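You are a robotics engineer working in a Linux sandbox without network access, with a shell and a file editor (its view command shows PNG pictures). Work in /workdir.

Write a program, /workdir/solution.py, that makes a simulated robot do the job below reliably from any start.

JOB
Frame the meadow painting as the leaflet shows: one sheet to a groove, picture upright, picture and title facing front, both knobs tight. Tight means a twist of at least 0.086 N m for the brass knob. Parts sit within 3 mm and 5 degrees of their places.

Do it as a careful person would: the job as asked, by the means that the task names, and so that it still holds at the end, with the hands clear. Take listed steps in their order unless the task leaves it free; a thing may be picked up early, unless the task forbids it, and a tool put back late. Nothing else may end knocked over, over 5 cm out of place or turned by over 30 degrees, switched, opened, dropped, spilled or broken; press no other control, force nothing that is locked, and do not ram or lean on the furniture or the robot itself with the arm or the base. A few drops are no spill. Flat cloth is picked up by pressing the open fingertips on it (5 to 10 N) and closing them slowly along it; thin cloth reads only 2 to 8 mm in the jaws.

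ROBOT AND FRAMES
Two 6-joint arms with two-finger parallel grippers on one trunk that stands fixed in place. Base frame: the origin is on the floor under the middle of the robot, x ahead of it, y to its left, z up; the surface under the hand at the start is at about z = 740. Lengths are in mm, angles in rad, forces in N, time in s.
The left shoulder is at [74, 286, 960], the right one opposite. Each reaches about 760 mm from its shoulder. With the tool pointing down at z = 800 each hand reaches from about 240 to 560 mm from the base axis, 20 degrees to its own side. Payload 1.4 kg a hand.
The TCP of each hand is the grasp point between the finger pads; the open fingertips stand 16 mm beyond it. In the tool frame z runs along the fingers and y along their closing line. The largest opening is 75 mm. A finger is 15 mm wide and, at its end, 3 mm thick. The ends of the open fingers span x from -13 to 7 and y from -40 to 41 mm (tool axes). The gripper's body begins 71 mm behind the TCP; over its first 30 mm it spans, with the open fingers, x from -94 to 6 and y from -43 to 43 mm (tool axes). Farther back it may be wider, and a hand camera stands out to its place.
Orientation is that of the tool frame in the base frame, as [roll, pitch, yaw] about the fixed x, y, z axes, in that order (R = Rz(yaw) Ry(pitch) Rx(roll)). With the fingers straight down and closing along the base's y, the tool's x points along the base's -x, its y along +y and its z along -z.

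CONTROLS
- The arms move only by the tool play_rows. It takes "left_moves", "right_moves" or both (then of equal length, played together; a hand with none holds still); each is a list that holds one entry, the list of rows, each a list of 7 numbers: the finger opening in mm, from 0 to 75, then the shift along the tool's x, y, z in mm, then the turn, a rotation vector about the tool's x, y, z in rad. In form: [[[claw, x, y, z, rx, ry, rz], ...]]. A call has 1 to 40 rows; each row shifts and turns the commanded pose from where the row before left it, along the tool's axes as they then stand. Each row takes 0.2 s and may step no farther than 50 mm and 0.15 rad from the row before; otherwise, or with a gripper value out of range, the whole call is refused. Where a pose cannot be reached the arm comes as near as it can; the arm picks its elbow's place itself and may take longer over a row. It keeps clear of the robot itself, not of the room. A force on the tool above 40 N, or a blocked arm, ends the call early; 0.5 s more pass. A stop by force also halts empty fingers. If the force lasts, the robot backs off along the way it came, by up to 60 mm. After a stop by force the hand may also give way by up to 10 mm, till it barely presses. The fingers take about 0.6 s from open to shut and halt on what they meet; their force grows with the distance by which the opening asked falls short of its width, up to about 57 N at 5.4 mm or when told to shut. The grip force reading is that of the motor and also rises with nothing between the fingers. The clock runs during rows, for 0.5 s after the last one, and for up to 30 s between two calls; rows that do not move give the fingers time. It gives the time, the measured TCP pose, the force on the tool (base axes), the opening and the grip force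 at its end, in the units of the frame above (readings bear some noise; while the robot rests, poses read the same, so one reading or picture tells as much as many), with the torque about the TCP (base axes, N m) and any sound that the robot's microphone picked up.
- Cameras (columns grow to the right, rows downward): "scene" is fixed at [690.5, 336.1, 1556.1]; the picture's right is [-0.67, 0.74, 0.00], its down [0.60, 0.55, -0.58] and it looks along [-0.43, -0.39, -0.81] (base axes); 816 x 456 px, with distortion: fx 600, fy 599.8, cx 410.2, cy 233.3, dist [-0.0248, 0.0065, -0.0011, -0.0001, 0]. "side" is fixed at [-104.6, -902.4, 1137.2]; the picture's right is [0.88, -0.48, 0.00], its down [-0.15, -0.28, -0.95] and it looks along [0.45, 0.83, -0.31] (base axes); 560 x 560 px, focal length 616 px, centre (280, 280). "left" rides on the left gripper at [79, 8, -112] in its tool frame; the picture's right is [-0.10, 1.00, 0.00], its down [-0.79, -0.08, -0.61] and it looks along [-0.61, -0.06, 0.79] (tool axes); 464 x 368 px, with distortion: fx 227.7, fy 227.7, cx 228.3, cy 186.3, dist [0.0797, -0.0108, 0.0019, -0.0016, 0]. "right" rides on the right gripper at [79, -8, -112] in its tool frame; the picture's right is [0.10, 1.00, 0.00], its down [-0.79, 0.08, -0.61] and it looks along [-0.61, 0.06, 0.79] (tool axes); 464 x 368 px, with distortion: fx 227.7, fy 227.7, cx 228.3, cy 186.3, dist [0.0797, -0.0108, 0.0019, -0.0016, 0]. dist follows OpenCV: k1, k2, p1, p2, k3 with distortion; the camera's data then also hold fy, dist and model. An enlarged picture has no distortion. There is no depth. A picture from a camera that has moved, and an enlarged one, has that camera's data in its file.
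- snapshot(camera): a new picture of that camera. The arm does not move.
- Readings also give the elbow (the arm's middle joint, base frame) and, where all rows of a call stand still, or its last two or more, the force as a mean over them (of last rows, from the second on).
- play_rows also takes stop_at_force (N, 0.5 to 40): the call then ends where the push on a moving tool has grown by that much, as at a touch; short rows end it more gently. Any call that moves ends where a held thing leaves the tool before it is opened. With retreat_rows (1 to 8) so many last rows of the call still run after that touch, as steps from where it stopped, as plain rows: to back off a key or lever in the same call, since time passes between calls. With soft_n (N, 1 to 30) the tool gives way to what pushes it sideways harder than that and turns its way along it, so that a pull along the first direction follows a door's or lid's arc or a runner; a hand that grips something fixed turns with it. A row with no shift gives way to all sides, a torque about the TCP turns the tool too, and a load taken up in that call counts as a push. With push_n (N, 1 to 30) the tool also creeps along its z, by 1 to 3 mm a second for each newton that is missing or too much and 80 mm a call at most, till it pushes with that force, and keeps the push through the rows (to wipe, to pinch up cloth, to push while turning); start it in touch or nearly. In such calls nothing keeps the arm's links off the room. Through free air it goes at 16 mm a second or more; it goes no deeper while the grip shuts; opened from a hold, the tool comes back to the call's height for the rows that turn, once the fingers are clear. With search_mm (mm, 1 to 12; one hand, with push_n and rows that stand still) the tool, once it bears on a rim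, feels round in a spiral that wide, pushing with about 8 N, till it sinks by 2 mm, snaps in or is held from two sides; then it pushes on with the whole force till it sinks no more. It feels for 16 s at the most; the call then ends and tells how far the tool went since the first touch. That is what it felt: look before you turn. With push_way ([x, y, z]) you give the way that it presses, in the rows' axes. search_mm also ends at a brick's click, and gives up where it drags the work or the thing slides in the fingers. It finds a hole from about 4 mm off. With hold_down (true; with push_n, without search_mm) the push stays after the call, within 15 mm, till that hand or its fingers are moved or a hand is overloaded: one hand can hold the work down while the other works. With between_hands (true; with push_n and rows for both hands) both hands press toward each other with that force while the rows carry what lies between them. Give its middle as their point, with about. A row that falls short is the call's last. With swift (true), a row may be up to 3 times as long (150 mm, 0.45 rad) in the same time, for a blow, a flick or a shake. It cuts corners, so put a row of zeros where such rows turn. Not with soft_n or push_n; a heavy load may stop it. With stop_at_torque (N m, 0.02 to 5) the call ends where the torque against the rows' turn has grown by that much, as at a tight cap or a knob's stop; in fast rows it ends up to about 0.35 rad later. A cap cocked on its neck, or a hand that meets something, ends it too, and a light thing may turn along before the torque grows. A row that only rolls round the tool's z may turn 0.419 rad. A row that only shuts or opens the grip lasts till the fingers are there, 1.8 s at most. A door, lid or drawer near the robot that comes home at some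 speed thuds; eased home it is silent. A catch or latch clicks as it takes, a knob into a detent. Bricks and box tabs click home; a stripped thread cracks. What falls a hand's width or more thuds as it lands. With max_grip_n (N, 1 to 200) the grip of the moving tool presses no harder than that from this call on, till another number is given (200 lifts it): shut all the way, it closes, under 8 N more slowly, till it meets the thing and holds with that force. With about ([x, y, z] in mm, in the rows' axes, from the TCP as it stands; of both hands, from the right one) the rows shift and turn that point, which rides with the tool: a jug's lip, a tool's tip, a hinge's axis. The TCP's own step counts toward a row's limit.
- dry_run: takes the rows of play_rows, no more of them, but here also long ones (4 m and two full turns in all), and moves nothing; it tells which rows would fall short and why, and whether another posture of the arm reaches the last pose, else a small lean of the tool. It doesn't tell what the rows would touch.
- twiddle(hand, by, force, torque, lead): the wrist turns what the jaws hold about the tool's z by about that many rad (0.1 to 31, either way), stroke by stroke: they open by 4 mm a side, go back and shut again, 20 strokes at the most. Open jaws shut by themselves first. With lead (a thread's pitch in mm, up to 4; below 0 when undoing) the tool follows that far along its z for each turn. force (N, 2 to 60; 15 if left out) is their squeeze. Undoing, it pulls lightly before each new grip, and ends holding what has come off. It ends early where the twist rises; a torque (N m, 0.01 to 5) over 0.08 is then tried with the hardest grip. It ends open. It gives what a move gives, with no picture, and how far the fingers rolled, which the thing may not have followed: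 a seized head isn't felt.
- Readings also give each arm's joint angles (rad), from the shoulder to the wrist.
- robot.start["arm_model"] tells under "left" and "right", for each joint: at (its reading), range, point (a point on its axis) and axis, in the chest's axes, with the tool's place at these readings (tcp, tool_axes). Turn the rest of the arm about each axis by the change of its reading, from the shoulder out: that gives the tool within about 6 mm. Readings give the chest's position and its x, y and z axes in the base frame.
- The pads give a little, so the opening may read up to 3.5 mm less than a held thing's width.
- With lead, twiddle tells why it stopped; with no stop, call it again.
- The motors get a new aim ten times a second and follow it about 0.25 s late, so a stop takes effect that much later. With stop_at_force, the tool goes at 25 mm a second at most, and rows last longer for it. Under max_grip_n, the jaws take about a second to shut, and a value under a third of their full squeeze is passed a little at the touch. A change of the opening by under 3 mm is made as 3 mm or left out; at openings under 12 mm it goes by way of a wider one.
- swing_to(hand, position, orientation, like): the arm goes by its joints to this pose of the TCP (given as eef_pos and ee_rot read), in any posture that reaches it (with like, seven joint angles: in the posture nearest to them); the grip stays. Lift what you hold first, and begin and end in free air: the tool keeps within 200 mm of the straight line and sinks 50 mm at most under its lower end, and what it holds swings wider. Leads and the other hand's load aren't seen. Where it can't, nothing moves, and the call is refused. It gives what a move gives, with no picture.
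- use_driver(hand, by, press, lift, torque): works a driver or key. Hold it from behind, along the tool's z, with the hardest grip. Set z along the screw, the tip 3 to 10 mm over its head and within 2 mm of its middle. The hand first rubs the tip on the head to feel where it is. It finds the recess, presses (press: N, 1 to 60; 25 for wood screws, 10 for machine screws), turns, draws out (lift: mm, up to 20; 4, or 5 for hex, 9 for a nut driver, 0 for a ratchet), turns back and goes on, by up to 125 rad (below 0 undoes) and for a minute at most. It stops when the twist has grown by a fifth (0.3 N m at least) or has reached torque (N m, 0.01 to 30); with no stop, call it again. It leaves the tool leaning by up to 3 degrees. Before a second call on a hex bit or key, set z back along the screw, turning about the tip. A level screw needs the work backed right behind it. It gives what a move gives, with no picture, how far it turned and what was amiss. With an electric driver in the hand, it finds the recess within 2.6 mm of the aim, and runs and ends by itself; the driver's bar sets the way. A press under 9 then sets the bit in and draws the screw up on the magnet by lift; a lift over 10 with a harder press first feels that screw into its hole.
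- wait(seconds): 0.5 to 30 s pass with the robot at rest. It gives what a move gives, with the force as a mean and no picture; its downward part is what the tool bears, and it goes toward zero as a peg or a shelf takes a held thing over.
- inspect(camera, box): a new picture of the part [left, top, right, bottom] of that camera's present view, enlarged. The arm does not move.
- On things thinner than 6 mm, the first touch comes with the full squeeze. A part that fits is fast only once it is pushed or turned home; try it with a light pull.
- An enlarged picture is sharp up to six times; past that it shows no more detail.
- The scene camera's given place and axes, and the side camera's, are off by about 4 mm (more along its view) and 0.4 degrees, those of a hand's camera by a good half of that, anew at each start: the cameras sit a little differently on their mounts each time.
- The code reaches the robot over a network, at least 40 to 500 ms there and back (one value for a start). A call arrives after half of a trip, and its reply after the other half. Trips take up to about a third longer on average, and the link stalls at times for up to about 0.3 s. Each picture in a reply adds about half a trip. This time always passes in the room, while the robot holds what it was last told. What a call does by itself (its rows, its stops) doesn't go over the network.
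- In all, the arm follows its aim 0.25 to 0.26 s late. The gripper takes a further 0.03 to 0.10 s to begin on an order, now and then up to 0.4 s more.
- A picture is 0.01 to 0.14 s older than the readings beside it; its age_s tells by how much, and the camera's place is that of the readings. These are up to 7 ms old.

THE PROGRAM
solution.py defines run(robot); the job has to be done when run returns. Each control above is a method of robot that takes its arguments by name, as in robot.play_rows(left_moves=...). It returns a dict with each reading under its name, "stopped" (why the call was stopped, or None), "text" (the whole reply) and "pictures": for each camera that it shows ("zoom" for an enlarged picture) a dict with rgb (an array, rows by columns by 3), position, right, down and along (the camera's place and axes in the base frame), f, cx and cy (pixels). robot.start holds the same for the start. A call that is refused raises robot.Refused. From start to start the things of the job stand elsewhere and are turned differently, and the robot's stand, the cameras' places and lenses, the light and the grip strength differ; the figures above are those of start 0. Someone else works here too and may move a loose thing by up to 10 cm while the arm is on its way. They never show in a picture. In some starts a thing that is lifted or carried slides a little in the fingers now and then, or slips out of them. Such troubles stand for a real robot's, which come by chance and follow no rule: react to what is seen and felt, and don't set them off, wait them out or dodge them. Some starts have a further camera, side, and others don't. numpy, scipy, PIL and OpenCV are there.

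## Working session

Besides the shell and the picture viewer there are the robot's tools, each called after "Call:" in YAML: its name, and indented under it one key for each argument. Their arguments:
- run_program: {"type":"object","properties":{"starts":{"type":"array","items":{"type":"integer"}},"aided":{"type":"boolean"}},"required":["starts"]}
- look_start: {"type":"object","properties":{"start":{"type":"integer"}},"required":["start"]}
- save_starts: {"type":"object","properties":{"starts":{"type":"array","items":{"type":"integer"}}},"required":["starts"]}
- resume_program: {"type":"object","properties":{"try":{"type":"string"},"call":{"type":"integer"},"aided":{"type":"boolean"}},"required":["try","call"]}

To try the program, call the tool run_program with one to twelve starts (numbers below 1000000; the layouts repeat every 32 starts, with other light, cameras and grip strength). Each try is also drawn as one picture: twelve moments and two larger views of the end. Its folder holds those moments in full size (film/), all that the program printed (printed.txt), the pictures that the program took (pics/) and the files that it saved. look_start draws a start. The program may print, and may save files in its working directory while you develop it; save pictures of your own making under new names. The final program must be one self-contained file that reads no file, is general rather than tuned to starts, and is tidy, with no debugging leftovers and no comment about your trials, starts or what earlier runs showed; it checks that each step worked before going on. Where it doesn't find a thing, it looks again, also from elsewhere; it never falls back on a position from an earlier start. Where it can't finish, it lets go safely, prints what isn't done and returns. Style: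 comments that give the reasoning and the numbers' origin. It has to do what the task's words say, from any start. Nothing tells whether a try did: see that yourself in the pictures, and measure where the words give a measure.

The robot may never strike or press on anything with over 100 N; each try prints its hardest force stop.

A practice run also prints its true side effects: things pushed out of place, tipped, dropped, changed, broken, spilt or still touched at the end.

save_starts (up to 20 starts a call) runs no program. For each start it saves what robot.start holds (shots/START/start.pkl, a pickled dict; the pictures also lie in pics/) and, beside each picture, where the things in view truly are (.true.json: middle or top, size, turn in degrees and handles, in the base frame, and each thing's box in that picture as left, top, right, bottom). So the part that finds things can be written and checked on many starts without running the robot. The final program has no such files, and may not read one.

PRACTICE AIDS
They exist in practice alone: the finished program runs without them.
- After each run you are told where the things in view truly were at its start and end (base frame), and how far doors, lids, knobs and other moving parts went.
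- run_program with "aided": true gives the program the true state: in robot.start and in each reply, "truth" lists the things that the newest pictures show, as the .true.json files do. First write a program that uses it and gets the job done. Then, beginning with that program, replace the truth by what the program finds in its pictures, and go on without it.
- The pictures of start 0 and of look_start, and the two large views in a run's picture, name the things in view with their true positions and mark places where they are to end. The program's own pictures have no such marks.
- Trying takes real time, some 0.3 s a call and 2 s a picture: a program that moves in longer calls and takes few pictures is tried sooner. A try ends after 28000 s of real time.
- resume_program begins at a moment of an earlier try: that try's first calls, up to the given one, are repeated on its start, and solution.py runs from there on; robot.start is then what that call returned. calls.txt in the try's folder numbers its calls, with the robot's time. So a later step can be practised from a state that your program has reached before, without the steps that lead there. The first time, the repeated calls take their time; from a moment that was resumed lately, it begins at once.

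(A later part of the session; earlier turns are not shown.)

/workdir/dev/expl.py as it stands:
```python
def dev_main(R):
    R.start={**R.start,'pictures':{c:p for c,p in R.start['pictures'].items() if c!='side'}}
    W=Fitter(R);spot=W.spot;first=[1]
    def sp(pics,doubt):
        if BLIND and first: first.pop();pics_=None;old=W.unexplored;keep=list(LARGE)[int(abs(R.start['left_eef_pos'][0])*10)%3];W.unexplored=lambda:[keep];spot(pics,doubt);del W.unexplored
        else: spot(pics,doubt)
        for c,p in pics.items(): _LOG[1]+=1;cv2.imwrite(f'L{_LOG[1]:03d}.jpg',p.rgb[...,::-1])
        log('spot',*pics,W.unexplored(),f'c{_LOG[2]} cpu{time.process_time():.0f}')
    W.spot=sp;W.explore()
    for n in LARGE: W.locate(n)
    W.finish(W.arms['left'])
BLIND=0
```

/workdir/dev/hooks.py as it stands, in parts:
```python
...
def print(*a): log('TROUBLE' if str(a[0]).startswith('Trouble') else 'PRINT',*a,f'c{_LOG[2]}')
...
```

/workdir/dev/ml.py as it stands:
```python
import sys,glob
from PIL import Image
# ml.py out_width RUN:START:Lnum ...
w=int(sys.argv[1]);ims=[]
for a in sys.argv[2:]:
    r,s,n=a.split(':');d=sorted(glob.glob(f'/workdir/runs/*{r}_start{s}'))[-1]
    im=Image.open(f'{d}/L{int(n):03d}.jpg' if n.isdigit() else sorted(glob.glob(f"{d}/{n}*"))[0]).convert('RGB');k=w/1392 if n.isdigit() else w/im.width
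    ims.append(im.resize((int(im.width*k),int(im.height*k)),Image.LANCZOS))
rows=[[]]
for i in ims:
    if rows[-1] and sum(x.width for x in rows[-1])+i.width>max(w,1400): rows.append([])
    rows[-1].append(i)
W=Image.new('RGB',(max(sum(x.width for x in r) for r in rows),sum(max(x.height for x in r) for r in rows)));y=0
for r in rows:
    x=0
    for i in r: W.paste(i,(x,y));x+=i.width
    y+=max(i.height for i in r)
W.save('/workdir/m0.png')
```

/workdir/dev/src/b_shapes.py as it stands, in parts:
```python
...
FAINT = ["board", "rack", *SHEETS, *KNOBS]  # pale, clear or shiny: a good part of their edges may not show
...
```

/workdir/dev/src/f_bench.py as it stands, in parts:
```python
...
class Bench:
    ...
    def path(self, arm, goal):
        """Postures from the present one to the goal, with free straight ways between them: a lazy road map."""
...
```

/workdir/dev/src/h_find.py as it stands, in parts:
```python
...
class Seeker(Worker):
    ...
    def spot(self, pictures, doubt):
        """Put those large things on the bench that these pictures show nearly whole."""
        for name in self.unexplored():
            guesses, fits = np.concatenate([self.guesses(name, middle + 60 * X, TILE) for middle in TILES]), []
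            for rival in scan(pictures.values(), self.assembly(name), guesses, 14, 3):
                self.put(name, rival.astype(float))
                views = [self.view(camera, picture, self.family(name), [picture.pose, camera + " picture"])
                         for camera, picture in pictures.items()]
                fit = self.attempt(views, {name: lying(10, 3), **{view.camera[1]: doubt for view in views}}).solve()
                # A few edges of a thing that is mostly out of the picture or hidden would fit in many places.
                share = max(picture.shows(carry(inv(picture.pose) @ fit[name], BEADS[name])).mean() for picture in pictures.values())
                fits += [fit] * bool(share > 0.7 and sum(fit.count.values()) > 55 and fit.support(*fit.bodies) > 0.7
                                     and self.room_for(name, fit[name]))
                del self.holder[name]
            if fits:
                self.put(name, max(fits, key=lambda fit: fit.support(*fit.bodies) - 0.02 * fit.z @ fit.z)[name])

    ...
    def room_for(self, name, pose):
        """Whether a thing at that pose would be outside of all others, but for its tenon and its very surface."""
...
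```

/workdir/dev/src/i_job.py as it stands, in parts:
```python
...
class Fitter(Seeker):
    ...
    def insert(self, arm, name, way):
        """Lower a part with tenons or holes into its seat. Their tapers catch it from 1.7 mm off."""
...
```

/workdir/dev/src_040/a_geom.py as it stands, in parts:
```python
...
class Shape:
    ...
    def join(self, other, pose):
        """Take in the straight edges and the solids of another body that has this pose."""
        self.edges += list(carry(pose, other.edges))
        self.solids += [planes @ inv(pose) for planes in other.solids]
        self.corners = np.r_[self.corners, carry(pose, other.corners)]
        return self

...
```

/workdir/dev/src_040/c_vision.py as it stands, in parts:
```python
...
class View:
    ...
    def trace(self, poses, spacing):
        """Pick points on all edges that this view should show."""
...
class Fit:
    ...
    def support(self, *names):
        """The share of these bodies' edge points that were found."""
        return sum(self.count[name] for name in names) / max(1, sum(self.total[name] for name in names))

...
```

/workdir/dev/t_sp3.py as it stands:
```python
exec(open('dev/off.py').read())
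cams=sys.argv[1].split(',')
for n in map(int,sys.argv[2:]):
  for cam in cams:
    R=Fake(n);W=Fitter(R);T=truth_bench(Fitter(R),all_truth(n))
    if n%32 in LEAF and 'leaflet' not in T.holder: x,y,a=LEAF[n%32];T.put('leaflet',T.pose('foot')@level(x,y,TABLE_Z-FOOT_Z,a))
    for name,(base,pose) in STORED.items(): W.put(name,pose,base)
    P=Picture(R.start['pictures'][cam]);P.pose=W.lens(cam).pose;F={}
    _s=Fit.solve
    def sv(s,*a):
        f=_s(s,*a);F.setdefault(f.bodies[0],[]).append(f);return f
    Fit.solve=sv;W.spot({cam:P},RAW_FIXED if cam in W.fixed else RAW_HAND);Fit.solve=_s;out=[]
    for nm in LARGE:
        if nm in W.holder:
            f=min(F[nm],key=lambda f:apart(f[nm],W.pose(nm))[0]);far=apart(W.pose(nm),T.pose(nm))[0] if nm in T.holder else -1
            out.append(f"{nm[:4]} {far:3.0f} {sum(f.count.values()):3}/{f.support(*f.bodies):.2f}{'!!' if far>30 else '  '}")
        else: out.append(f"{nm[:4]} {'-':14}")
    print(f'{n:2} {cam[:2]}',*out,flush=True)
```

```bash
cd /workdir; . dev/env; python - <<'E'
import sys
sys.path.insert(0,'dev');from sub import sub
sub('h_find.py','''                fits += [fit] * bool(share > 0.7 and sum(fit.count.values()) > 55 and fit.support(*fit.bodies) > 0.7
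                                     and self.room_for(name, fit[name]))
''','''                fits += [fit] * bool(share > 0.7 and sum(fit.count.values()) > 55 and self.room_for(name, fit[name])
                                     and fit.support(*fit.bodies) > (0.7 if name in FAINT else 0.8))
''')
E
ls shots | tr '\n' ' '; L=$(ls shots | awk '$1>31' | tr '\n' ' '); (python dev/t_sp3.py scene $L > /tmp/a.txt 2>&1 & python dev/t_sp3.py side $(seq 0 19) > /tmp/b.txt 2>&1; wait); cat /tmp/a.txt /tmp/b.txt
```

```text
0 1 10 11 12 13 14 15 16 17 18 19 2 3 4 5 6 7 8 9  0 si boar   4 445/0.94   foot  10  94/0.93   rack   9 100/0.84   leaf   5  95/0.88  
 1 si boar   4 329/0.92   foot   3 118/0.98   rack   2 132/0.77   leaf  14 117/0.89  
 2 si boar   0 246/0.84   foot   0 101/1.00   rack   2 100/0.78   leaf  76 109/1.00!!
 3 si boar   4 188/0.82   foot  16  76/0.88   rack   4 228/0.86   leaf -             
 4 si boar   6 177/0.77   foot   8  87/0.99   rack -              leaf -             
 5 si boar   4 231/0.89   foot   5  59/1.00   rack   8  82/0.75   leaf  47  90/0.85!!
 6 si boar   6 260/0.85   foot   7  81/0.91   rack  11 177/0.88   leaf -             
 7 si boar   2 220/0.91   foot   4 124/1.00   rack   4 150/0.71   leaf  20 133/0.94  
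 8 si boar -              foot   7  98/0.95   rack   7  94/0.79   leaf  24  97/0.80  
 9 si boar   0 238/0.86   foot  45  62/0.93!! rack   2 121/0.82   leaf  41  94/0.80!!
10 si boar   3 333/0.90   foot -              rack -              leaf   4 104/0.84  
11 si boar   5 165/0.79   foot   5  91/1.00   rack -              leaf   4  90/0.96  
12 si boar   3 154/0.86   foot -              rack   9  63/0.82   leaf   2  60/0.95  
13 si boar   3 292/0.88   foot   7  70/0.85   rack   9  72/0.72   leaf  12 104/0.95  
14 si boar -              foot   6  63/1.00   rack   7  97/0.80   leaf   9 102/0.96  
15 si boar -              foot   9  57/0.86   rack -              leaf -             
16 si boar   1 228/0.90   foot   1  88/1.00   rack   3 164/0.83   leaf  31  96/1.00!!
17 si boar   5 178/0.85   foot   6  69/1.00   rack  10  97/0.85   leaf  11  93/0.87  
18 si boar   3 172/0.81   foot   5  83/1.00   rack   7 130/0.88   leaf  17  87/0.83  
19 si boar   1 224/0.86   foot -              rack -              leaf   3  90/0.93  
```

```bash
cd /workdir; sed -i 's/W.spot=sp;W.explore()/W.spot=sp;W.explore();del W.spot/; s/^BLIND=0/BLIND=1/' dev/expl.py; cat dev/sum.sh; dev/sum.sh 041 150 2>/dev/null | head -70
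```

```text
#!/bin/bash
for d in /workdir/runs/$1_start*; do echo -n "== ${d##*_}: "; grep -E "STATE|FAILED|MOVED|REFOUND|STOP|SOUND|TROUBLE|^hand_over|^set_down|^find|^line_up.*True" $d/trace.txt | cut -c1-${2:-120} | sed -E 's/STATE //;s/ call / /;s/^hand_over.*/HO/;s/^set_down.*/SD/;s/^line_up.*/RETRY/' | tr '\n' ';' ; echo; done
== start10: 
== start11: first upright 97 cpu62;second upright 124 cpu66;TROUBLE Trouble: the second upright did not go in. c160;second upright 162 cpu70;bottom rail 185 cpu72;TROUBLE Trouble: the bottom rail is not where it should be. c188;bottom rail 201 cpu120;SD;backing board 285 cpu176;HO;meadow painting 339 cpu184;window mount 383 cpu190;clear pane 420 cpu197;top rail 471 cpu206;first knob 508 cpu210;TROUBLE Trouble: the first knob did not go in. c550;first knob 552 cpu220;second knob 756 cpu235;TROUBLE Trouble: the left hand missed the second knob. c886;second knob 889 cpu243;  STOP stopped in row 2 (left hand): the held thing left the tool; the commanded pose is now the measured one;TROUBLE Trouble: the left hand was stopped: stopped in row 2 (left hand): the held thing left the tool; the commanded pose is now the measured one. c9;second knob 929 cpu244;title block 1016 cpu246;SD;
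== start12:   MOVED frame foot [435.0 -126.0 752.0] -89.00 1 c106;first upright 110 cpu48;second upright 133 cpu50;TROUBLE Trouble: the second upright did not go in. c162;second upright 164 cpu63;bottom rail 193 cpu70;backing board 246 cpu80;meadow painting 286 cpu86;window mount 321 cpu93;clear pane 363 cpu102;top rail 400 cpu109;first knob 427 cpu114;second knob 647 cpu126;TROUBLE Trouble: the second knob is not where it should be. c650;second knob 663 cpu131;title block 907 cpu149;
== start16:   MOVED sheet rack [523.0 129.0 755.0] -76.00 0 c7;  MOVED sheet rack [487.0 106.0 755.0] -64.00 0 c13;  MOVED sheet rack [494.0 115.0 755.0] -60.00 0 c17;  MOVED sheet rack [546.0 130 755.0] -45.00 0 c19;  MOVED frame leaflet [796.0 -121.0 873.0] -90.00 0 c19;  MOVED sheet rack [459.0 91.0 755.0] 14.00 0 c21;  MOVED sheet rack [380 271.0 755.0] 73.00 0 c23;
== start17:   MOVED frame foot [427.0 55.0 752.0] -91.00 1 c114;first upright 118 cpu56;second upright 156 cpu59;HO;bottom rail 200 cpu65;TROUBLE Trouble: the bottom rail is not where it should be. c253;bottom rail 259 cpu76;backing board 271 cpu78;HO;meadow painting 319 cpu86;HO;window mount 371 cpu118;HO;clear pane 430 cpu127;top rail 477 cpu137;first knob 511 cpu143;second knob 673 cpu154;title block 827 cpu163;
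== start19:   MOVED frame foot [440 -101.0 751.0] -89.00 0 c100;first upright 104 cpu48;second upright 133 cpu52;bottom rail 161 cpu56;HO;  MOVED frame foot [442.0 -101.0 755.0] -89.00 5 c223;backing board 227 cpu67;HO;meadow painting 275 cpu74;window mount 317 cpu80;clear pane 354 cpu86;top rail 400 cpu98;first knob 433 cpu106;second knob 617 cpu115;title block 767 cpu124;SD;
```

```bash
cd /workdir; d=runs/041_start11; awk '/STATE second upright call 124/,/STATE bottom rail call 201/' $d/trace.txt | cut -c1-210 | head -70
```

```text
STATE second upright call 124 cpu66
take right second upright tool[0 8 148 116 116 -21] c124
  L011 ri u2:136/0.83 board:76/1.00 top:122/0.97 u2[0 0 0 -0.1 0 -0.1]
  settle 1.50 [0.9 -0.3 0.4] trim [-0.2 -1.0 -0.1] c129
  settle 1.00 [0.3 -0.2 0.2] trim [0.2 -1.0 -3.0] c132
  width 31.50 of 32.00 56.40 [-0.2 0 -0.8 0 -0.2 0]
fit_part right second upright c134
park left c134
  L012 ri+le+sc u2:305/0.89 foot:676/0.98 u1:88/0.83 u2[-0.5 -0.4 -3.9 0 0.1 0.2] foot[0.6 0.5 0 0 0 -0.1]
    at u2 [3.3 4.7 43.5 0.3 -0.2 -0.3] err[0.1 -0.5 0] tilt0/1 c139
insert right second upright  c139
  settle 0.70 [1.0 0.4 0.1] trim [1.1 1.9 3.0] c145
  L013 ri+le+sc u2:304/0.90 foot:646/0.99 u1:66/0.82 u2[0 -0.2 -0.4 0 0 0.1] foot[0.3 -0.2 0 0 0 0]
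    at u2 [1.1 0 18.7 0.4 -0.3 0.1] err[0.5 -0.7 0.2] tilt0/1 c148
  settle 0.70 [1.1 0.6 3.1] trim [2.3 1.6 1.3] c153
  above 15.62
wiggle right second upright  2.50 c154
  above 15.09
wiggle right second upright  4 c155
  above 15.01
wiggle right second upright  5.50 c156
  above 14.97
  L014 ri+le+sc u2:288/0.88 foot:643/0.99 u1:60/0.76 u2[0 0.1 0.1 0 0 0] foot[-0.1 -0.1 0 0 0 0]
    at u2 [1.6 -0.4 15.8 0 -0.8 0.1] err[0.7 -0.9 0.3] tilt1/1 c160
  above 15.82
TROUBLE Trouble: the second upright did not go in. c160
withdraw left c160
retreat left c160
withdraw right c161
retreat right c161
STATE second upright call 162 cpu70
fit_part right second upright c162
  L015 ri+le+sc u2:315/0.92 foot:697/0.99 u1:82/0.82 u2[0 -0.1 0.1 0 0 0.1] foot[0.2 0.3 0 0 0 0]
    at u2 [2.9 0.3 45.3 0.1 -0.5 0.3] err[0 -0.4 -0.2] tilt0/0 c166
insert right second upright  c166
  settle 0.70 [0.1 -0.1 -0.3] trim [2.4 1.3 2.1] c169
  L016 ri+le+sc u2:304/0.90 foot:648/1.00 u1:63/0.80 u2[0 0 -0.3 0 0 0.1] foot[0.3 -0.4 0 0 0 0]
    at u2 [0.8 -1.1 19.2 0.1 -0.4 0.3] err[0.1 0 -0.3] tilt0/1 c172
  settle 0.70 [-0.2 -0.1 -0.4] trim [3.8 0.7 2.4] c177
  above 11.66
  above 11.66
  above 11.66
  above 11.66
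  above 11.66
  above 0.10
  above 0.10
  above 0.10
let_go right second upright foot 14 c180
  L017 sc+ri+le u2:345/0.83 foot:448/0.92 u1:180/0.88 u2[-0.1 0.3 0.3 -0.2 -0.1 0.2] foot[-0.1 0.1 0 0 0 0]
    sits u2 [-0.1 0.3 0.3 -0.2 -0.1 0.2] err[0.4 -0.9 0.8] tilt0/0 c185
STATE bottom rail call 185 cpu72
take right bottom rail tool[0 -6 24 -110 110 30] c185
  L018 ri bottom:42/0.20 bottom[-2.7 0.9 2.1 -2.1 -0.9 -1.0]
TROUBLE Trouble: the bottom rail is not where it should be. c188
withdraw left c188
retreat left c188
withdraw right c189
retreat right c189
locate bottom rail c190
  nopath right [18.5 44.5]
  nopath right [18.5 45.1]
  nopath right [18.5 46.3]
  nopath right [18.5 51.4]
  nopath right [18.5 59.6]
park left c190
    rival 77/0.13 s7.2 [539.0 -348.0 749.0 9.0 6.0 -171.0]
    rival 210/0.44 s26.1 [540 -381.0 751.0 -67.0 -5.0 -166.0]
    rival 197/0.43 s25.5 [540 -375.0 751.0 -66.0 -2.0 -162.0]
    rival 179/0.38 s22.8 [538.0 -369.0 751.0 -2.0 44.0 3.0]
    rival 196/0.44 s26.5 [548.0 -372.0 749.0 -1.0 43.0 7.0]
```

```bash
cd /workdir; d=runs/041_start12; awk '/STATE second upright call 133/,/STATE bottom rail/' $d/trace.txt | cut -c1-210 | head -60
```

```text
STATE second upright call 133 cpu50
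take right second upright tool[0 8 148 116 116 -21] c133
  L013 ri u2:124/0.75 board:68/1.00 top:128/0.98 bottom:28/0.50 u2[0 0 0 -0.1 -0.1 0]
  settle 1.50 [-0.5 -0.7 -2.0] trim [0 0 0] c137
  settle 1.00 [0.7 -0.6 0.6] trim [-0.4 -0.6 -2.4] c140
  width 31.50 of 32.00 50.80 [-0.2 0 -0.5 0 0 0]
fit_part right second upright c142
  L014 ri+sc+le u2:379/0.92 foot:550/0.99 u1:149/0.93 u2[-0.6 1.9 -4.8 1.1 0 -0.1] foot[0.4 0.8 0 0 0 0]
    at u2 [-0.4 4.1 44.2 0.8 0 -0.3] err[0.7 -0.7 0.7] tilt1/1 c147
insert right second upright  c147
  settle 0.70 [0.4 0.1 0.7] trim [0.2 2.3 0.6] c152
  L015 ri+le+sc u2:430/0.95 foot:576/0.98 u1:145/0.90 u2[0 -0.1 -0.6 0.1 0 -0.1] foot[0.3 -0.1 0 0 0 0]
    at u2 [0.7 0 17.8 0.3 -0.2 0] err[1.0 -0.3 0.3] tilt0/0 c155
  above 15.90
wiggle right second upright  2.50 c156
  above 15.51
wiggle right second upright  4 c157
  above 15.46
wiggle right second upright  5.50 c158
  above 15.40
  L016 ri+le+sc u2:426/0.94 foot:572/0.98 u1:146/0.91 u2[0 0.1 0.1 0.1 0 0] foot[-0.1 0 0 0 0 0]
    at u2 [1.3 0.3 16.1 0.1 -0.4 -0.2] err[0.6 0 0.6] tilt0/0 c162
  above 16.07
TROUBLE Trouble: the second upright did not go in. c162
withdraw left c162
retreat left c162
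withdraw right c163
retreat right c163
STATE second upright call 164 cpu63
fit_part right second upright c164
park left c164
  L017 ri+sc+le u2:401/0.96 foot:570/0.99 u1:149/0.93 u2[-0.1 0 -2.6 0 0 0] foot[-0.2 -0.4 0 0 0 0]
    at u2 [1.6 0.7 41.0 0.5 -0.3 0] err[1.2 -0.8 0.5] tilt1/1 c170
insert right second upright  c170
  settle 0.70 [-0.6 -0.6 -2.7] trim [1.6 2.2 3.3] c176
  L018 ri+le+sc u2:420/0.96 foot:531/0.97 u1:148/0.92 u2[0 0.1 -0.2 0.1 0 -0.2] foot[-0.3 0.1 0 0 0 0]
    at u2 [-1.0 0.4 21.6 0.4 -0.1 -0.2] err[0.4 -0.7 0.2] tilt0/0 c179
  settle 0.70 [-0.4 0.5 0.6] trim [0.7 3.2 0.7] c182
  L019 ri+le+sc u2:414/0.94 foot:529/0.97 u1:151/0.94 u2[0 0 0 0 0 -0.2] foot[-0.1 -0.2 0 0 0 0]
    at u2 [-0.3 0.4 18.4 0.5 -0.2 -0.3] err[0.8 -0.5 -0.1] tilt1/1 c185
  above 9.90
  above 9.90
  above 9.90
  above 9.90
  above 9.90
  above 0.21
  above 0.21
  above 0.21
let_go right second upright foot 14 c188
  L020 sc+ri+le u2:400/0.89 foot:275/1.00 u1:135/0.96 u2[-0.3 -0.1 0.3 0 0.1 -0.1] foot[0.2 -0.5 0 0 0 0]
    sits u2 [-0.3 -0.1 0.3 0 0.1 -0.1] err[0.5 -0.6 0.8] tilt0/0 c193
STATE bottom rail call 193 cpu70
```

```bash
cd /workdir; python - <<'E'
import glob,re
for d in sorted(glob.glob('runs/04[01]_start*')):
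    L=open(d+'/trace.txt').read().split('\n');out=[];cur=None
    for i,l in enumerate(L):
        if l.startswith('insert'): cur=[' '.join(l.split()[2:4])];out.append(cur)
        if l.startswith('wiggle') and cur is not None:
            a=L[i-1].split()[-1];b=next(x for x in L[i+1:] if 'above' in x).split()[-1];cur.append(f"w{l.split()[-2]}:{a}>{b}")
        if l.startswith('TROUBLE') and 'go in' in l: cur.append('FAIL')
    print(d[5:],'|'.join(' '.join(c) for c in out if len(c)>1),f'({len(out)})')
E
d=runs/041_start11; awk '/STATE first knob call 508/,/TROUBLE/' $d/trace.txt | cut -c1-190 | tail -22
```

```text
040_start0 first knob w2.50:7.79>4.24|title block w2.50:6.67>-0.34 (6)
040_start3 first upright w2.50:13.93>6.08|title block w2.50:6.58>1.37 (6)
040_start5 second upright w2.50:14.02>7.27|title block w2.50:6.52>-0.01 (6)
040_start6 second knob w2.50:8.40>8.01 w5:8.01>7.99|title block w2.50:7.84>0.39 (6)
040_start8 second upright w2.50:14.26>7.83|title block w2.50:8.12>7.42 w5:7.42>7.47 FAIL|title block w2.50:8.12>7.63 w5:7.63>7.59 FAIL|title block w2.50:7.37>1.12 w2:1.15>0.04 (8)
040_start9 title block w2.50:5.76>0.09 (6)
041_start10  (0)
041_start11 second upright w2.50:15.62>15.09 w4:15.09>15.01 w5.50:15.01>14.97 FAIL|first knob w2.50:7.29>7.02 w4:7.02>6.81 w5.50:6.81>6.84 FAIL (8)
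041_start12 second upright w2.50:15.90>15.51 w4:15.51>15.46 w5.50:15.46>15.40 FAIL|title block w2.50:6.92>0.11 (7)
041_start16  (0)
041_start17 second upright w2.50:13.60>4.69|top rail w2:3.93>2.75|title block w2.50:7.81>1.04 (6)
041_start19  (6)
    at k1 [-0.1 -5.4 19.9 0 -0.4 119.4] err[0.4 -0.2 -0.3] tilt0/1 c522
insert right first knob  c522
  settle 0.70 [1.6 -0.3 1.6] trim [-0.1 0.4 0.8] c528
  L068 ri+le+le k1:47/0.72 foot:2/1.00 u1:249/0.94 u2:2/1.00 top:417/0.97 bottom:11/0.33 k1[-0.1 -0.4 -0.2 -0.3 0 0] foot[0.4 -0.4 0 0 0 0]
    at k1 [-1.5 0.6 9.1 0.4 0 120.2] err[0 -0.2 -0.1] tilt0/0 c532
  settle 0.70 [0.3 -0.1 0.2] trim [1.1 -0.2 1.0] c537
  L069 ri+le k1:49/0.80 foot:4/0.80 u1:175/0.99 u2:34/0.85 top:285/0.95 bottom:24/0.43 k1[0 -0.1 -0.1 0 0 0] foot[0.2 -0.5 0 0 0 -0.2]
  L070 ri+le+le k1:55/0.75 foot:3/0.60 u1:230/0.98 u2:34/0.85 top:393/0.89 bottom:45/0.79 k1[0 -0.1 -0.2 0 0 0] foot[0.3 -0.3 0 0 0 0]
    at k1 [-0.6 1.0 10.7 0.6 0.4 120.2] err[-0.3 -0.8 -0.5] tilt1/1 c541
  settle 0.70 [0.5 -0.4 0.5] trim [1.1 -0.2 1.0] c542
  above 7.29
wiggle right first knob  2.50 c543
  above 7.02
wiggle right first knob  4 c544
  above 6.81
wiggle right first knob  5.50 c545
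  above 6.84
  L071 ri+le k1:44/0.75 foot:1/0.25 u1:127/0.89 u2:28/0.93 top:245/0.86 bottom:43/0.74 k1[0 0 0 0.1 0 0] foot[-0.2 -0.1 0 0 0 0.1]
  L072 ri+le+le k1:63/0.77 foot:1/0.25 u1:185/0.89 u2:28/0.93 top:356/0.86 bottom:42/0.72 k1[0 0 0 0 0 0] foot[0.1 0 0 0 0 0.1]
    at k1 [1.0 1.3 7.4 0.4 0.3 120.1] err[0.1 -0.2 -0.8] tilt0/1 c550
  above 7.38
TROUBLE Trouble: the first knob did not go in. c550
```

```bash
cd /workdir; d=runs/041_start11; awk '/STATE second knob call 756/,/STATE title/' $d/trace.txt | grep -v "tq " | cut -c1-170 | tail -62
```

```text
  settle 1.20 [0.4 0.1 1.4] trim [0 0 0] c795
  L099 le k2:50/0.81 top:56/0.93 k2[-0.1 0.1 -1.2 0 -0.1 0] foot[0.1 0.1 0 0 0 0.3]
    gap 3.43 err[-0.3 -0.3 0.2] tilt0/0
  settle 1.20 [-0.3 -0.3 -1.3] trim [0 0 0] c817
  L100 le k2:40/0.66 top:48/0.94 k2[0 -0.1 -1.6 0.1 0 0] foot[-1.1 -1.5 0 0 0 -0.2]
    gap 1.79 err[0.9 0.6 -0.4] tilt0/0
  settle 1.20 [-0.3 0.6 -1.3] trim [0 0 0] c839
  L101 le k2:46/0.75 top:71/0.99 k2[0.2 -0.9 -1.2 0.1 0.5 0] foot[2.2 1.3 0 0 0 0.1]
    gap 0.58 err[1.1 0.6 0.4] tilt1/1
  settle 1.20 [-0.2 0.2 -0.7] trim [0.4 0.8 -1.0] c862
  L102 le k2:52/0.85 top:72/0.91 k2[-0.2 0.5 -0.5 0.2 -0.9 0] foot[-1.3 -0.4 0 0 0 0.2]
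    gap 0.13 err[-0.5 0.1 -0.1] tilt1/0
  settle 1.20 [0 -0.6 -0.7] trim [-0.4 -0.3 0.6] c877
TROUBLE Trouble: the left hand missed the second knob. c886
withdraw left c886
retreat left c886
withdraw right c888
retreat right c888
STATE second knob call 889 cpu243
screw second knob c889
  L103 le k2:55/0.86 top:72/0.90 k2[0 -0.1 0.1 0 0 0] foot[-0.3 0.1 0 0 0 -0.4]
    gap 0.20 err[0 1.0 0] tilt1/0
  settle 1.20 [0.5 -0.2 1.8] trim [0.3 1.5 0.2] c895
  settle 1.20 [0.1 -1.0 1.0] trim [0.3 1.5 0.2] c896
  L104 le k2:51/0.82 top:73/0.92 k2[0 0 0 0 0 0] foot[0.4 0.8 0 0 0 0.2]
    gap 0.17 err[-0.2 1.0 0] tilt1/0
  settle 1.20 [0 -1.0 0.7] trim [0.4 0.9 1.3] c899
  L105 le k2:52/0.84 top:50/0.72 k2[0 -0.1 -0.1 0.1 -0.1 0] foot[-1.0 -0.5 0 0 0 -0.3]
    gap 0.03 err[0.1 -0.2 -0.2] tilt1/0
  settle 1.20 [-0.7 0 -0.8] trim [0 -1.1 -0.1] c920
  STOP stopped in row 2 (left hand): the held thing left the tool; the commanded pose is now the measured one
TROUBLE Trouble: the left hand was stopped: stopped in row 2 (left hand): the held thing left the tool; the commanded pose is now the measured one. c927
withdraw left c927
retreat left c927
withdraw right c928
retreat right c928
STATE second knob call 929 cpu244
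screw second knob c929
park left c929
  L106 ri k2:51/0.78 top:54/0.92 k2[0.2 0.2 0.2 -0.3 1.2 0] foot[3.6 2.5 0 0 0 -0.8]
    gap 0.22 err[0.4 0 0] tilt1/1
  settle 1.20 [0.2 0.3 -0.3] trim [0.4 0.5 -1.4] c935
  settle 1.20 [-0.2 -0.3 -0.3] trim [0.8 1.2 0.4] c937
  L107 ri k2:58/0.91 top:43/0.75 k2[0 0 -0.1 0 0 0] foot[-1.1 0.3 0 0 0 -0.2]
    gap 0.13 err[1.6 0.1 -0.1] tilt1/1
  settle 1.20 [0.3 -0.6 -0.6] trim [1.1 -0.3 0.3] c942
  L108 ri k2:54/0.84 top:41/0.79 k2[-0.2 -0.1 0 0 -0.1 0] foot[-0.7 -1.1 0 0 0 0]
    gap 0.17 err[1.4 0 0] tilt1/0
  settle 1.20 [-0.3 0.2 0.6] trim [1.1 -0.3 0.3] c961
  L109 ri k2:54/0.84 top:43/0.80 k2[0 0 0 0.1 -0.1 0] foot[-0.2 -0.1 0 0 0 0]
    gap 0.22 err[0.5 -0.1 0] tilt1/0
  settle 1.20 [0.2 0.2 -1.4] trim [1.1 -0.3 0.3] c972
  L110 ri k2:50/0.78 top:43/0.77 k2[0 0 0 0 0 0] foot[-0.1 0.3 0 0 0 -0.1]
    gap 0.21 err[0.6 -0.1 0] tilt1/0
  settle 1.20 [0.6 -0.1 -1.3] trim [1.1 -0.3 0.3] c983
  L111 ri k2:54/0.84 top:42/0.75 k2[0 0 0 0 0 0] foot[-0.3 0.6 0 0 0 0.1]
    gap 0.24 err[0.6 -0.1 0] tilt1/0
  settle 1.20 [-0.6 -0.1 -1.6] trim [1.1 -0.3 0.3] c994
  L112 ri k2:53/0.83 top:44/0.77 k2[0 0 0 0 0 0] foot[-0.4 0 0 0 0 -0.1]
    gap 0.27 err[0.7 -0.2 0.1] tilt1/0
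  settle 1.20 [-0.3 0.2 1.0] trim [0.5 -0.5 -1.1] c1006
STATE title block call 1016 cpu246
```

```bash
cd /workdir; d=runs/041_start11; awk '/STATE second knob call 756/,/STATE title/' $d/trace.txt | awk '/c862/,0' | grep -E "tq |TROUBLE|STATE|settle" | cut -c1-60 | tr '\n' ';' | sed 's/  */ /g'; echo; sed -n '875,890p;918,930p' $d/calls.txt | cut -c1-220; python dev/ml.py 1392 041:11:102 041:11:105
```

```text
 settle 1.20 [-0.2 0.2 -0.7] trim [0.4 0.8 -1.0] c862; tq 13.50 0.06; tq 8.60 0.07; tq 12.50 0.06; settle 1.20 [0 -0.6 -0.7] trim [-0.4 -0.3 0.6] c877;TROUBLE Trouble: the left hand missed the second knob. c886;STATE second knob call 889 cpu243; settle 1.20 [0.5 -0.2 1.8] trim [0.3 1.5 0.2] c895; settle 1.20 [0.1 -1.0 1.0] trim [0.3 1.5 0.2] c896; settle 1.20 [0 -1.0 0.7] trim [0.4 0.9 1.3] c899; tq 32.00 0.07; tq 31.70 0.21; tq 32.50 0.11; tq 32.70 0.29; tq 34.10 0.18; tq 34.20 0.19; settle 1.20 [-0.7 0 -0.8] trim [0 -1.1 -0.1] c920; tq 33.40 0.18; tq 32.30 0.10; tq 31.30 0.14; tq 31.60 0.26; tq 32.60 0.18;TROUBLE Trouble: the left hand was stopped: stopped in row 2;STATE second knob call 929 cpu244; settle 1.20 [0.2 0.3 -0.3] trim [0.4 0.5 -1.4] c935; settle 1.20 [-0.2 -0.3 -0.3] trim [0.8 1.2 0.4] c937; settle 1.20 [0.3 -0.6 -0.6] trim [1.1 -0.3 0.3] c942; tq 31.30 0.08; tq 30.40 0.21; tq 30.70 0.14; tq 30.80 0.15; tq 32.60 0.13; tq 31.80 0.10; settle 1.20 [-0.3 0.2 0.6] trim [1.1 -0.3 0.3] c961; tq 33.10 0.14; tq 32.30 0.10; tq 30.30 0.10; tq 32.00 0.16; tq 32.50 0.16; tq 32.60 0.16; settle 1.20 [0.2 0.2 -1.4] trim [1.1 -0.3 0.3] c972; tq 32.90 0.14; tq 33.10 0.07; tq 31.40 0.15; tq 31.60 0.35; tq 32.40 0.20; tq 33.10 0.16; settle 1.20 [0.6 -0.1 -1.3] trim [1.1 -0.3 0.3] c983; tq 33.50 0.11; tq 33.60 0.11; tq 32.10 0.08; tq 31.70 0.11; tq 33.30 0.17; tq 33.50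 0.18; settle 1.20 [-0.6 -0.1 -1.6] trim [1.1 -0.3 0.3] c994; tq 32.90 0.15; tq 34.20 0.25; tq 32.60 0.09; tq 32.10 0.11; tq 32.60 0.30; tq 33.60 0.23; settle 1.20 [-0.3 0.2 1.0] trim [0.5 -0.5 -1.1] c1006; tq 33.60 0.16; tq 34.60 0.15; tq 33.50 0.11; tq 32.00 0.19; tq 32.40 0.17; tq 33.90 0.18;STATE title block call 1016 cpu246;
875 1770.3 s inspect
876 1771.7 s play_rows
877 1772.8 s play_rows
878 1773.8 s play_rows
879 1774.7 s play_rows
880 1775.7 s play_rows
881 1776.6 s play_rows
882 1777.7 s play_rows
883 1778.6 s play_rows
884 1779.6 s play_rows
885 1781.5 s play_rows
886 1783.2 s play_rows
887 1784.7 s play_rows
888 1787.7 s play_rows
889 1789.0 s play_rows
890 1790.1 s play_rows
918 1820.9 s play_rows
919 1822.0 s play_rows
920 1823.2 s play_rows
921 1824.7 s play_rows
922 1825.7 s play_rows
923 1826.6 s play_rows
924 1827.6 s play_rows
925 1828.7 s play_rows
926 1829.7 s play_rows
927 1831.9 s play_rows
928 1837.1 s play_rows
929 1838.7 s play_rows
930 1844.0 s play_rows
```

View /workdir/m0.png

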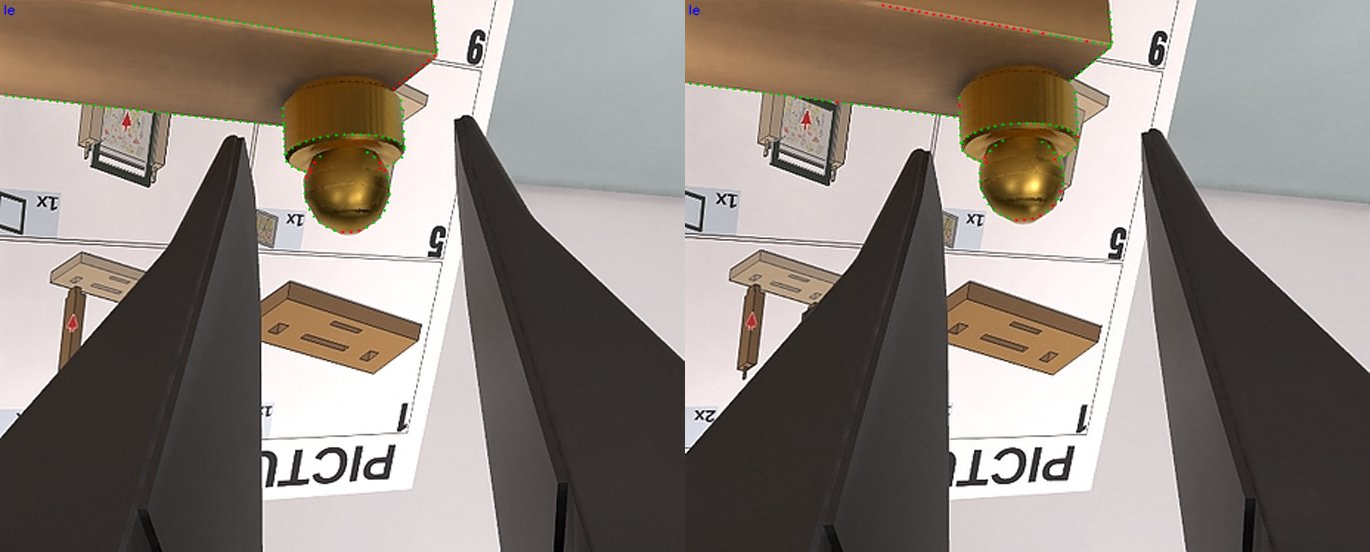

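```bash
cd /workdir; cat dev/src/e_grasps.py
```

```text
# ---------------------------------------------------------------------------
# How each part may be held, and where it belongs
# ---------------------------------------------------------------------------

class Grasps:
    """Poses of the tool in a part's frame, with the width between the pads and a cost for being awkward."""

    def __init__(self, tools=(), widths=(), costs=(), fits=()):
        self.tools, self.widths = np.reshape(tools, (-1, 4, 4)), np.reshape(widths, -1)
        self.costs, self.fits = np.reshape(costs, -1), np.reshape(fits, -1).astype(bool)

    def __getitem__(self, pick):
        return Grasps(self.tools[pick], self.widths[pick], self.costs[pick], self.fits[pick])

    def add(self, spots, closing, width, tilts, toward=-Z, cost=0.0, fits=True):
        """The fingertips reach as far as the spots. Flat pads let the tool tilt only about their closing line.

        `fits` tells whether the part can be put in its place from such a hold, or only be carried.
        """
        for spot, sign, tilt in itertools.product(np.array(spots, float), (1, -1), tilts):
            along = rot(closing * tilt * DEG) @ toward
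            axes = np.c_[np.cross(sign * closing, along), sign * closing, along]
            pad, tips = axes @ (-2, 0, 9), np.array([(-6, 0, 16), (6, 0, 16)]) @ axes.T
            tool = frame(axes, spot - pad + toward * (pad @ toward - (tips @ toward).max()))
            self.tools, self.widths = np.r_[self.tools, [tool]], np.r_[self.widths, width]
            self.costs = np.r_[self.costs, cost + abs(tilt) / 60 + np.linalg.norm(spot[:2]) / 100]
            self.fits = np.r_[self.fits, fits]
        return self


TILTS = range(-60, 61, 10)
SHEET_HOLD = 14.0  # so deep the fingers reach over a sheet's upper edge


def post_grasps():
    grasps = Grasps()
    for closing, width, across in ((X, 32, Y), (Y, 20, X)):
        grasps.add([(0, 3, POST_HEIGHT - 26)], closing, width, TILTS, cost=0.3 * closing[1])
        for side, z in itertools.product((-1, 1), (50, 70, 90, 110, 130)):
            grasps.add([(0, 3, z) + 9 * side * across], closing, width, range(-45, 46, 15), side * across, cost=1.0)
    return grasps


def rail_grasps():
    grasps = Grasps().add([(0, y, 7) for y in (-25, 0, 25)], X, 32, range(-40, 41, 10))
    for side in (-1, 1):
        # For a rail on its side: from that side, at an end, where the tenon is not in the way.
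        grasps.add([(3 * side, y, 10) for y in (-43, 43)], Z, 20, range(-45, 46, 15), -side * X, fits=False)
        # Askew, by two edges, for a rail that lies out of an upright hand's reach.
        askew = rot(side * 15 * DEG * Y)
        grasps.add([(0, y, 6) for y in (-25, 25)], askew @ X, 34.5, range(-40, 41, 20), askew @ -Z, cost=2, fits=False)
    return grasps.add([(0, y, 16) for y in (-43, 43)], X, 32, range(-45, 46, 15), Z, fits=False)


def top_grasps():
    grasps = Grasps().add([(0, y, 4) for y in (-45, -22, 0, 22, 45)], X, 32, TILTS)
    for toward, closing, width, depth in ((X, Z, 20, 6), (-X, Z, 20, 6), (Z, X, 32, 6)):
        grasps.add([(0, y, 10) + depth * toward for y in (-45, 45)], closing, width, range(-45, 46, 15), toward, fits=False)
    return grasps


def title_grasps():
    # By its ends; tilted away from the plate's side, the hand would stand in the frame.
    grasps = Grasps().add([(0, 0, 2.5)], Y, 68, range(-70, -34, 5))
    grasps.add([(1, 0, 1)], Y, 68, range(-30, 61, 15), fits=False)
    # Lying on its back, or on its plate.
    grasps.add([(-3, 0, 2.5)], Y, 68, range(-70, -44, 5), cost=0.5).add([(5, 0, 6.5)], Y, 68, range(-60, 61, 15), X, fits=False)
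    grasps.add([(-2, 0, 6.5)], Y, 68, range(-60, 61, 15), rot(120 * DEG * Y) @ -Z, fits=False)
    # Across, where there is no room at its ends. Only the strip below the plate is parallel to the back.
    grasps.add([(0, y, -3) for y in (-22, 0, 22)], X, 16, range(-60, 61, 15), cost=2, fits=False)
    return grasps.add([(5.5, y, 4) for y in (-12, 12)], Z, 24, range(-60, 61, 15), X, cost=2, fits=False)


def knob_grasps():
    grasps = Grasps()
    for angle in range(0, 180, 20):
        grasps.add([(0, 0, 2)], rot(Z * angle * DEG) @ X, 18, [-90, -70, *range(-40, 41, 10), 70, 90])
    return grasps


GRASPS = {
    # One finger goes into a mortise, the other round the foot's end.
    "foot": Grasps().add([(FRAME_X, side * 82.7, -6) for side in (-1, 1)], Y, 24.6, range(-40, 41, 10)),
    "bottom rail": rail_grasps(), "top rail": top_grasps(), "title block": title_grasps(),
    **dict.fromkeys(POSTS, post_grasps()), **dict.fromkeys(KNOBS, knob_grasps()),
    **dict.fromkeys(SHEETS, Grasps().add([(0, y, SHEET_HEIGHT - SHEET_HOLD) for y in (-42, -22, 0, 22, 42)], X, 2,
                                         range(-80, 81, 10)))}

# Holds for the other hand to keep a part by: the lower end of a tall one, and the middle of the title block.
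RELAYS = {**dict.fromkeys(POSTS, Grasps().add([(0, 3, 12)], X, 32, range(-60, 61, 30), Z, fits=False)),
          **dict.fromkeys(SHEETS, Grasps().add([(0, 0, SHEET_HOLD + 6)], X, 2, range(-60, 61, 30), Z, fits=False)),
          "title block": Grasps().add([(0, 0, -3)], X, 16, range(-30, 31, 15), fits=False)}
STROKE_HOLDS = [Grasps().add([(0, 0, 2)], X, 18, [tilt])[0] for tilt in sorted(range(-40, 41, 10), key=abs)]
SMALL = KNOBS + ["title block"]  # too small to be handed over to a grasp that fits them
TALL = POSTS + SHEETS  # they do not stand by themselves
BOARD_SPOTS = [(-62, 80, 0), (-50, 20, 0), (0, 30, 0), (-20, -40, 0)]  # on the board, clear of its slots

FLIP = turn(Z, 180)
TOP_Z = POST_HEIGHT + TOP_HEIGHT
# Each part's place in the foot's frame. The first upright and the first knob go to the right.
SEATS = {POSTS[0]: shift(FRAME_X, -POST_Y), POSTS[1]: shift(FRAME_X, POST_Y) @ FLIP, "bottom rail": shift(FRAME_X),
         **{name: shift(FRAME_X + (1.5 - k) * GROOVE_PITCH, 0, RAIL_FLOOR) for k, name in enumerate(SHEETS)},
         "top rail": shift(FRAME_X, 0, POST_HEIGHT),
         KNOBS[0]: shift(FRAME_X, -POST_Y, TOP_Z), KNOBS[1]: shift(FRAME_X, POST_Y, TOP_Z), "title block": shift(-29.7)}
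# How far a part slides into its seat: the length of the tenon, the groove or the stud.
DEPTHS = {**dict.fromkeys(POSTS, POST_TENON), **dict.fromkeys(SHEETS, POST_HEIGHT - RAIL_FLOOR), "bottom rail": RAIL_TENON,
          "top rail": STUD_HEIGHT, **dict.fromkeys(KNOBS, STUD_HEIGHT - TOP_HEIGHT), "title block": TITLE_TENON}

# The hand does not fit between the uprights, so it leans to the front with the bottom rail, which rolls over
# its front edge into the slot when it is let go.
RAIL_ROLL = 38.0

# The points that have to meet an opening, in the part's frame.
SPOTS = {**dict.fromkeys(POSTS, [(0, 0, -POST_TENON)]), **dict.fromkeys(KNOBS, [(0, 0, 0)]),
         **dict.fromkeys(SHEETS, [(0, y, 0) for y in span(0, SHEET_WIDTH)]), "title block": [(0, 0, -TITLE_TENON)],
         "top rail": [(0, -POST_Y, 0), (0, POST_Y, 0)], "bottom rail": [(0, y, 0) for y in span(0, RAIL_LENGTH)]}
# Where shut fingertips press home the parts that are let go early. Behind its middle, the press also rights the rail.
PRESSES = {"bottom rail": Grasps().add([(5, y, RAIL_FLOOR) for y in (-5, 5)], Y, 0, range(-60, -29, 5)),
           **dict.fromkeys(SHEETS, Grasps().add([(0, y, SHEET_HEIGHT) for y in (-20, 0, 20)], X, 0, TILTS)
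                           .add([(0, 0, SHEET_HEIGHT)], Y, 0, range(-30, 31, 10)))}


def ways(name):
    """Each way into a part's seat, as poses in the foot's frame: from where it waits to where the hand lets go."""
    seat = SEATS[name]
    # An upright can slide a long way in the fingers without falling out, so it waits higher up.
    above = shift(z=DEPTHS[name] + (32 if name in POSTS else 12)) @ seat
    if name in SHEETS:
        # The studs leave a sheet only 5 mm a side, so it waits in front of them. The fingers are thicker than the
        # gap to the next sheet, so they let go early, and the groove guides the sheet the rest of the way.
        return [np.array([shift(-30) @ above, above, shift(z=80) @ seat, shift(z=SHEET_HOLD + 2.5) @ seat])]
    if name in KNOBS:
        return [np.array([above, shift(z=THREAD) @ seat]) @ turn(Z, angle) for angle in range(0, 360, 40)]
    found = np.array([above, blend(above, seat, 0.5), seat])
    if name == "bottom rail":
        rolled = seat @ shift(-18.6, 0, 0.5) @ turn(Y, -RAIL_ROLL) @ shift(16)
        found = np.array([shift(-42, 0, 45) @ rolled, shift(z=45) @ rolled, rolled])
    return [found, found @ FLIP] if name.endswith("rail") else [found]


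def stands(name):
    """The poses in which a part may be set down at the origin: upright, unless it is tall, or on its back."""
    poses = [turn(X, 90) if name in POSTS else np.eye(4)] + [turn(Y, 90)] * (name in POSTS or name in SLOTS)
    return [shift(z=max(-carry(pose, SHAPES[name].corners)[:, 2].min(), 0)) @ pose for pose in poses]


def open_width(name, width):
    """The opening on the way to and from a part: 3 mm a side in the foot's mortise, else up to 7.

    A sheet may lean either way in the rack, by 5 mm at its top.
    """
    return np.minimum(width + (7 if name == "foot" else 30 if name in SHEETS else 14), 75)
```

```bash
cd /workdir; d=runs/041_start19; awk '/STATE bottom rail call 161/,/STATE backing/' $d/trace.txt | cut -c1-200 | tail -32;  d=runs/041_start17; awk '/STATE bottom rail call 200/,/STATE backing/' $d/trace.txt | cut -c1-200 | tail -32
```

```text
  settle 1.50 [-0.7 -0.2 -1.2] trim [0 0 0] c165
  settle 1.00 [-0.1 -0.1 -0.1] trim [-0.9 0.3 -1.2] c167
  width 19.00 of 20.00 52.60 [0 0 -0.2 0 0.3 0]
hand_over right bottom rail tool[0 -20 24 116 116 -21]  c169
  L018 le+ri bottom:159/0.98 bottom[-0.7 0.1 -0.1 0.1 0 0]
  settle 1.50 [0.2 0.1 0.6] trim [0.9 -1.2 0.5] c176
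  settle 1.00 [-0.1 -0.3 -0.4] trim [1.0 -1.9 0.2] c178
  width 31.20 of 32.00 53.20 [0.7 0 -0.1 0 0 0]
fit_part left bottom rail c181
park right c181
  L019 le+ri+sc+ri bottom:635/0.86 foot:517/0.85 u1:320/0.95 u2:345/0.95 bottom[-0.2 -0.4 -1.0 -0.6 -0.1 0.2] foot[0.7 -0.2 0 0 0 0]
    at bottom [-50 0.2 53.9 -0.4 -37.6 -0.1] err[-0.1 0.1 0.9] tilt38/38 c188
thread left bottom rail   100.60 c188
  settle 0.70 [0.4 0.2 -0.6] trim [2.0 -1.8 3.0] c191
  L020 le+ri+sc bottom:566/0.89 foot:381/0.88 u1:182/0.89 u2:274/0.91 bottom[0.1 0 0.1 -0.1 -0.1 0.1] foot[0 -0.4 0 0 0 0]
    at bottom [-37.3 -1.5 55.5 -1.5 -37.6 -4.8] err[-0.3 0.7 0.5] tilt38/38 c194
  lag -0.06 [0.1 -0.2 2.4] [-1.2, 1.9, -0.3]
  settle 0.70 [-0.5 0.1 0.2] trim [2.2 -1.4 5.1] c199
  L021 le+ri+sc bottom:545/0.91 foot:375/0.89 u1:195/0.87 u2:322/0.91 bottom[0.1 0.1 0.1 0.1 -0.1 0] foot[0 -0.3 0 0 0 -0.1]
    at bottom [-26.5 2.6 55.4 -1.4 -37.5 -4.7] err[0.5 -0.2 0.4] tilt38/38 c202
  lag -0.29 [0.3 -1.1 4.5] [-1.2, 1.6, 0.0]
  L022 le+ri+sc bottom:467/0.93 foot:354/0.92 u1:242/0.93 u2:374/0.89 bottom[0 0 0.1 0 -0.1 0] foot[0 -0.4 0 0 0 0]
    at bottom [-8.3 0.1 60.5 -0.4 -37.9 -1.3] err[0.7 0.2 0.5] tilt38/38 c207
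  settle 0.70 [-0.3 0.1 0.1] trim [0.7 0.2 -1.9] c212
  L023 le+ri+sc bottom:433/0.93 foot:460/0.93 u1:81/0.82 u2:290/0.91 bottom[0 0.1 0.1 0.1 0 -0.1] foot[-0.1 -0.2 0 0 0 0]
    at bottom [-5.1 0.2 15.4 0.3 -38.0 -0.2] err[-0.2 0.2 0.3] tilt38/38 c215
  settle 0.70 [-0.2 0.2 -0.4] trim [0.9 -1.0 1.2] c220
  MOVED frame foot [442.0 -101.0 755.0] -89.00 5 c223
let_go left bottom rail foot 14 c223
  L024 ri+le bottom:352/0.85 foot:292/0.86 u1:96/0.82 u2:196/0.89 bottom[-0.2 0.1 0.2 -0.2 0 0] foot[-0.1 -0.7 0 0 0 0]
    sits bottom [-0.2 0.1 0.2 -0.2 0 0] err[0.8 0.1 0.2] tilt0/0 c227
STATE backing board call 227 cpu67
  settle 0.70 [-0.1 -0.2 -1.2] trim [1.2 2.7 1.0] c242
  L026 ri+le+sc bottom:452/0.93 foot:428/0.88 u1:332/0.95 u2:314/0.93 bottom[-0.1 -0.1 -0.1 0 0 0.1] foot[0.2 0 0 0 0 -0.1]
    at bottom [-6.1 0.5 16.3 -0.4 -37.8 -0.1] err[-0.2 0.4 0.3] tilt38/38 c245
let_go right bottom rail foot 14 c248
  L027 sc+ri+le bottom:289/0.57 foot:433/0.87 u1:352/0.95 u2:326/0.97 bottom[-0.5 0 2.0 -0.1 -18.6 0] foot[0.1 0.3 0 0 0 0]
TROUBLE Trouble: the bottom rail is not where it should be. c253
withdraw left c253
retreat left c253
withdraw right c254
retreat right c254
locate bottom rail c255
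    rival 115/0.71 s41.7 [437.0 53.0 763.0 -2.0 -5.0 -1.0]
    rival 104/0.68 s40.2 [443.0 54.0 777.0 -137.0 0 115.0]
    rival 183/0.75 s44.3 [434.0 54.0 770 -15.0 -3.0 179.0]
    rival 192/0.77 s45.8 [435.0 54.0 770 0 -10 -1.0]
    rival 149/0.62 s36.3 [443.0 74.0 780 138.0 -4.0 -114.0]
    rival 80/0.54 s32.3 [422.0 33.0 769.0 -123.0 -23.0 -125.0]
    rival 82/0.64 s38.2 [444.0 58.0 768.0 10 -96.0 -9.0]
    rival 73/0.52 s30.9 [442.0 55.0 770 -127.0 -9.0 121.0]
    rival 92/0.76 s45.6 [457.0 65.0 769.0 116.0 0 -113.0]
  confirm bottom rail True [443.0 53.0 762.0 0 0 -1.0] -> [434.  54. 775.] h-1 lean10 truth ([437.0, 55.0, 772.0], -1.0, 20) foot c259
  L028 le+le bottom:192/0.77 bottom[2.6 0 -2.2 0.3 -9.8 -0.1]
STATE bottom rail call 259 cpu76
press bottom rail c259
  above 7.82
park right c259
  L029 le foot:149/0.85 u1:70/0.96 u2:60/0.64 foot[0.3 -0.1 0 0 0 -0.1]
  settle 1 [0.3 0.6 -1.3] trim [0.9 -0.5 -0.2] c265
retreat left c266
  L030 sc+ri+le bottom:354/0.68 foot:575/0.95 u1:292/0.90 u2:233/0.93 bottom[-0.4 -0.1 0.1 -0.1 1.7 0] foot[-0.1 -0.2 0 0 0 0.1]
    sits bottom [-0.4 -0.1 0.1 -0.1 1.7 0] err[-0.3 0.7 0.1] tilt2/0 c271
STATE backing board call 271 cpu78
```

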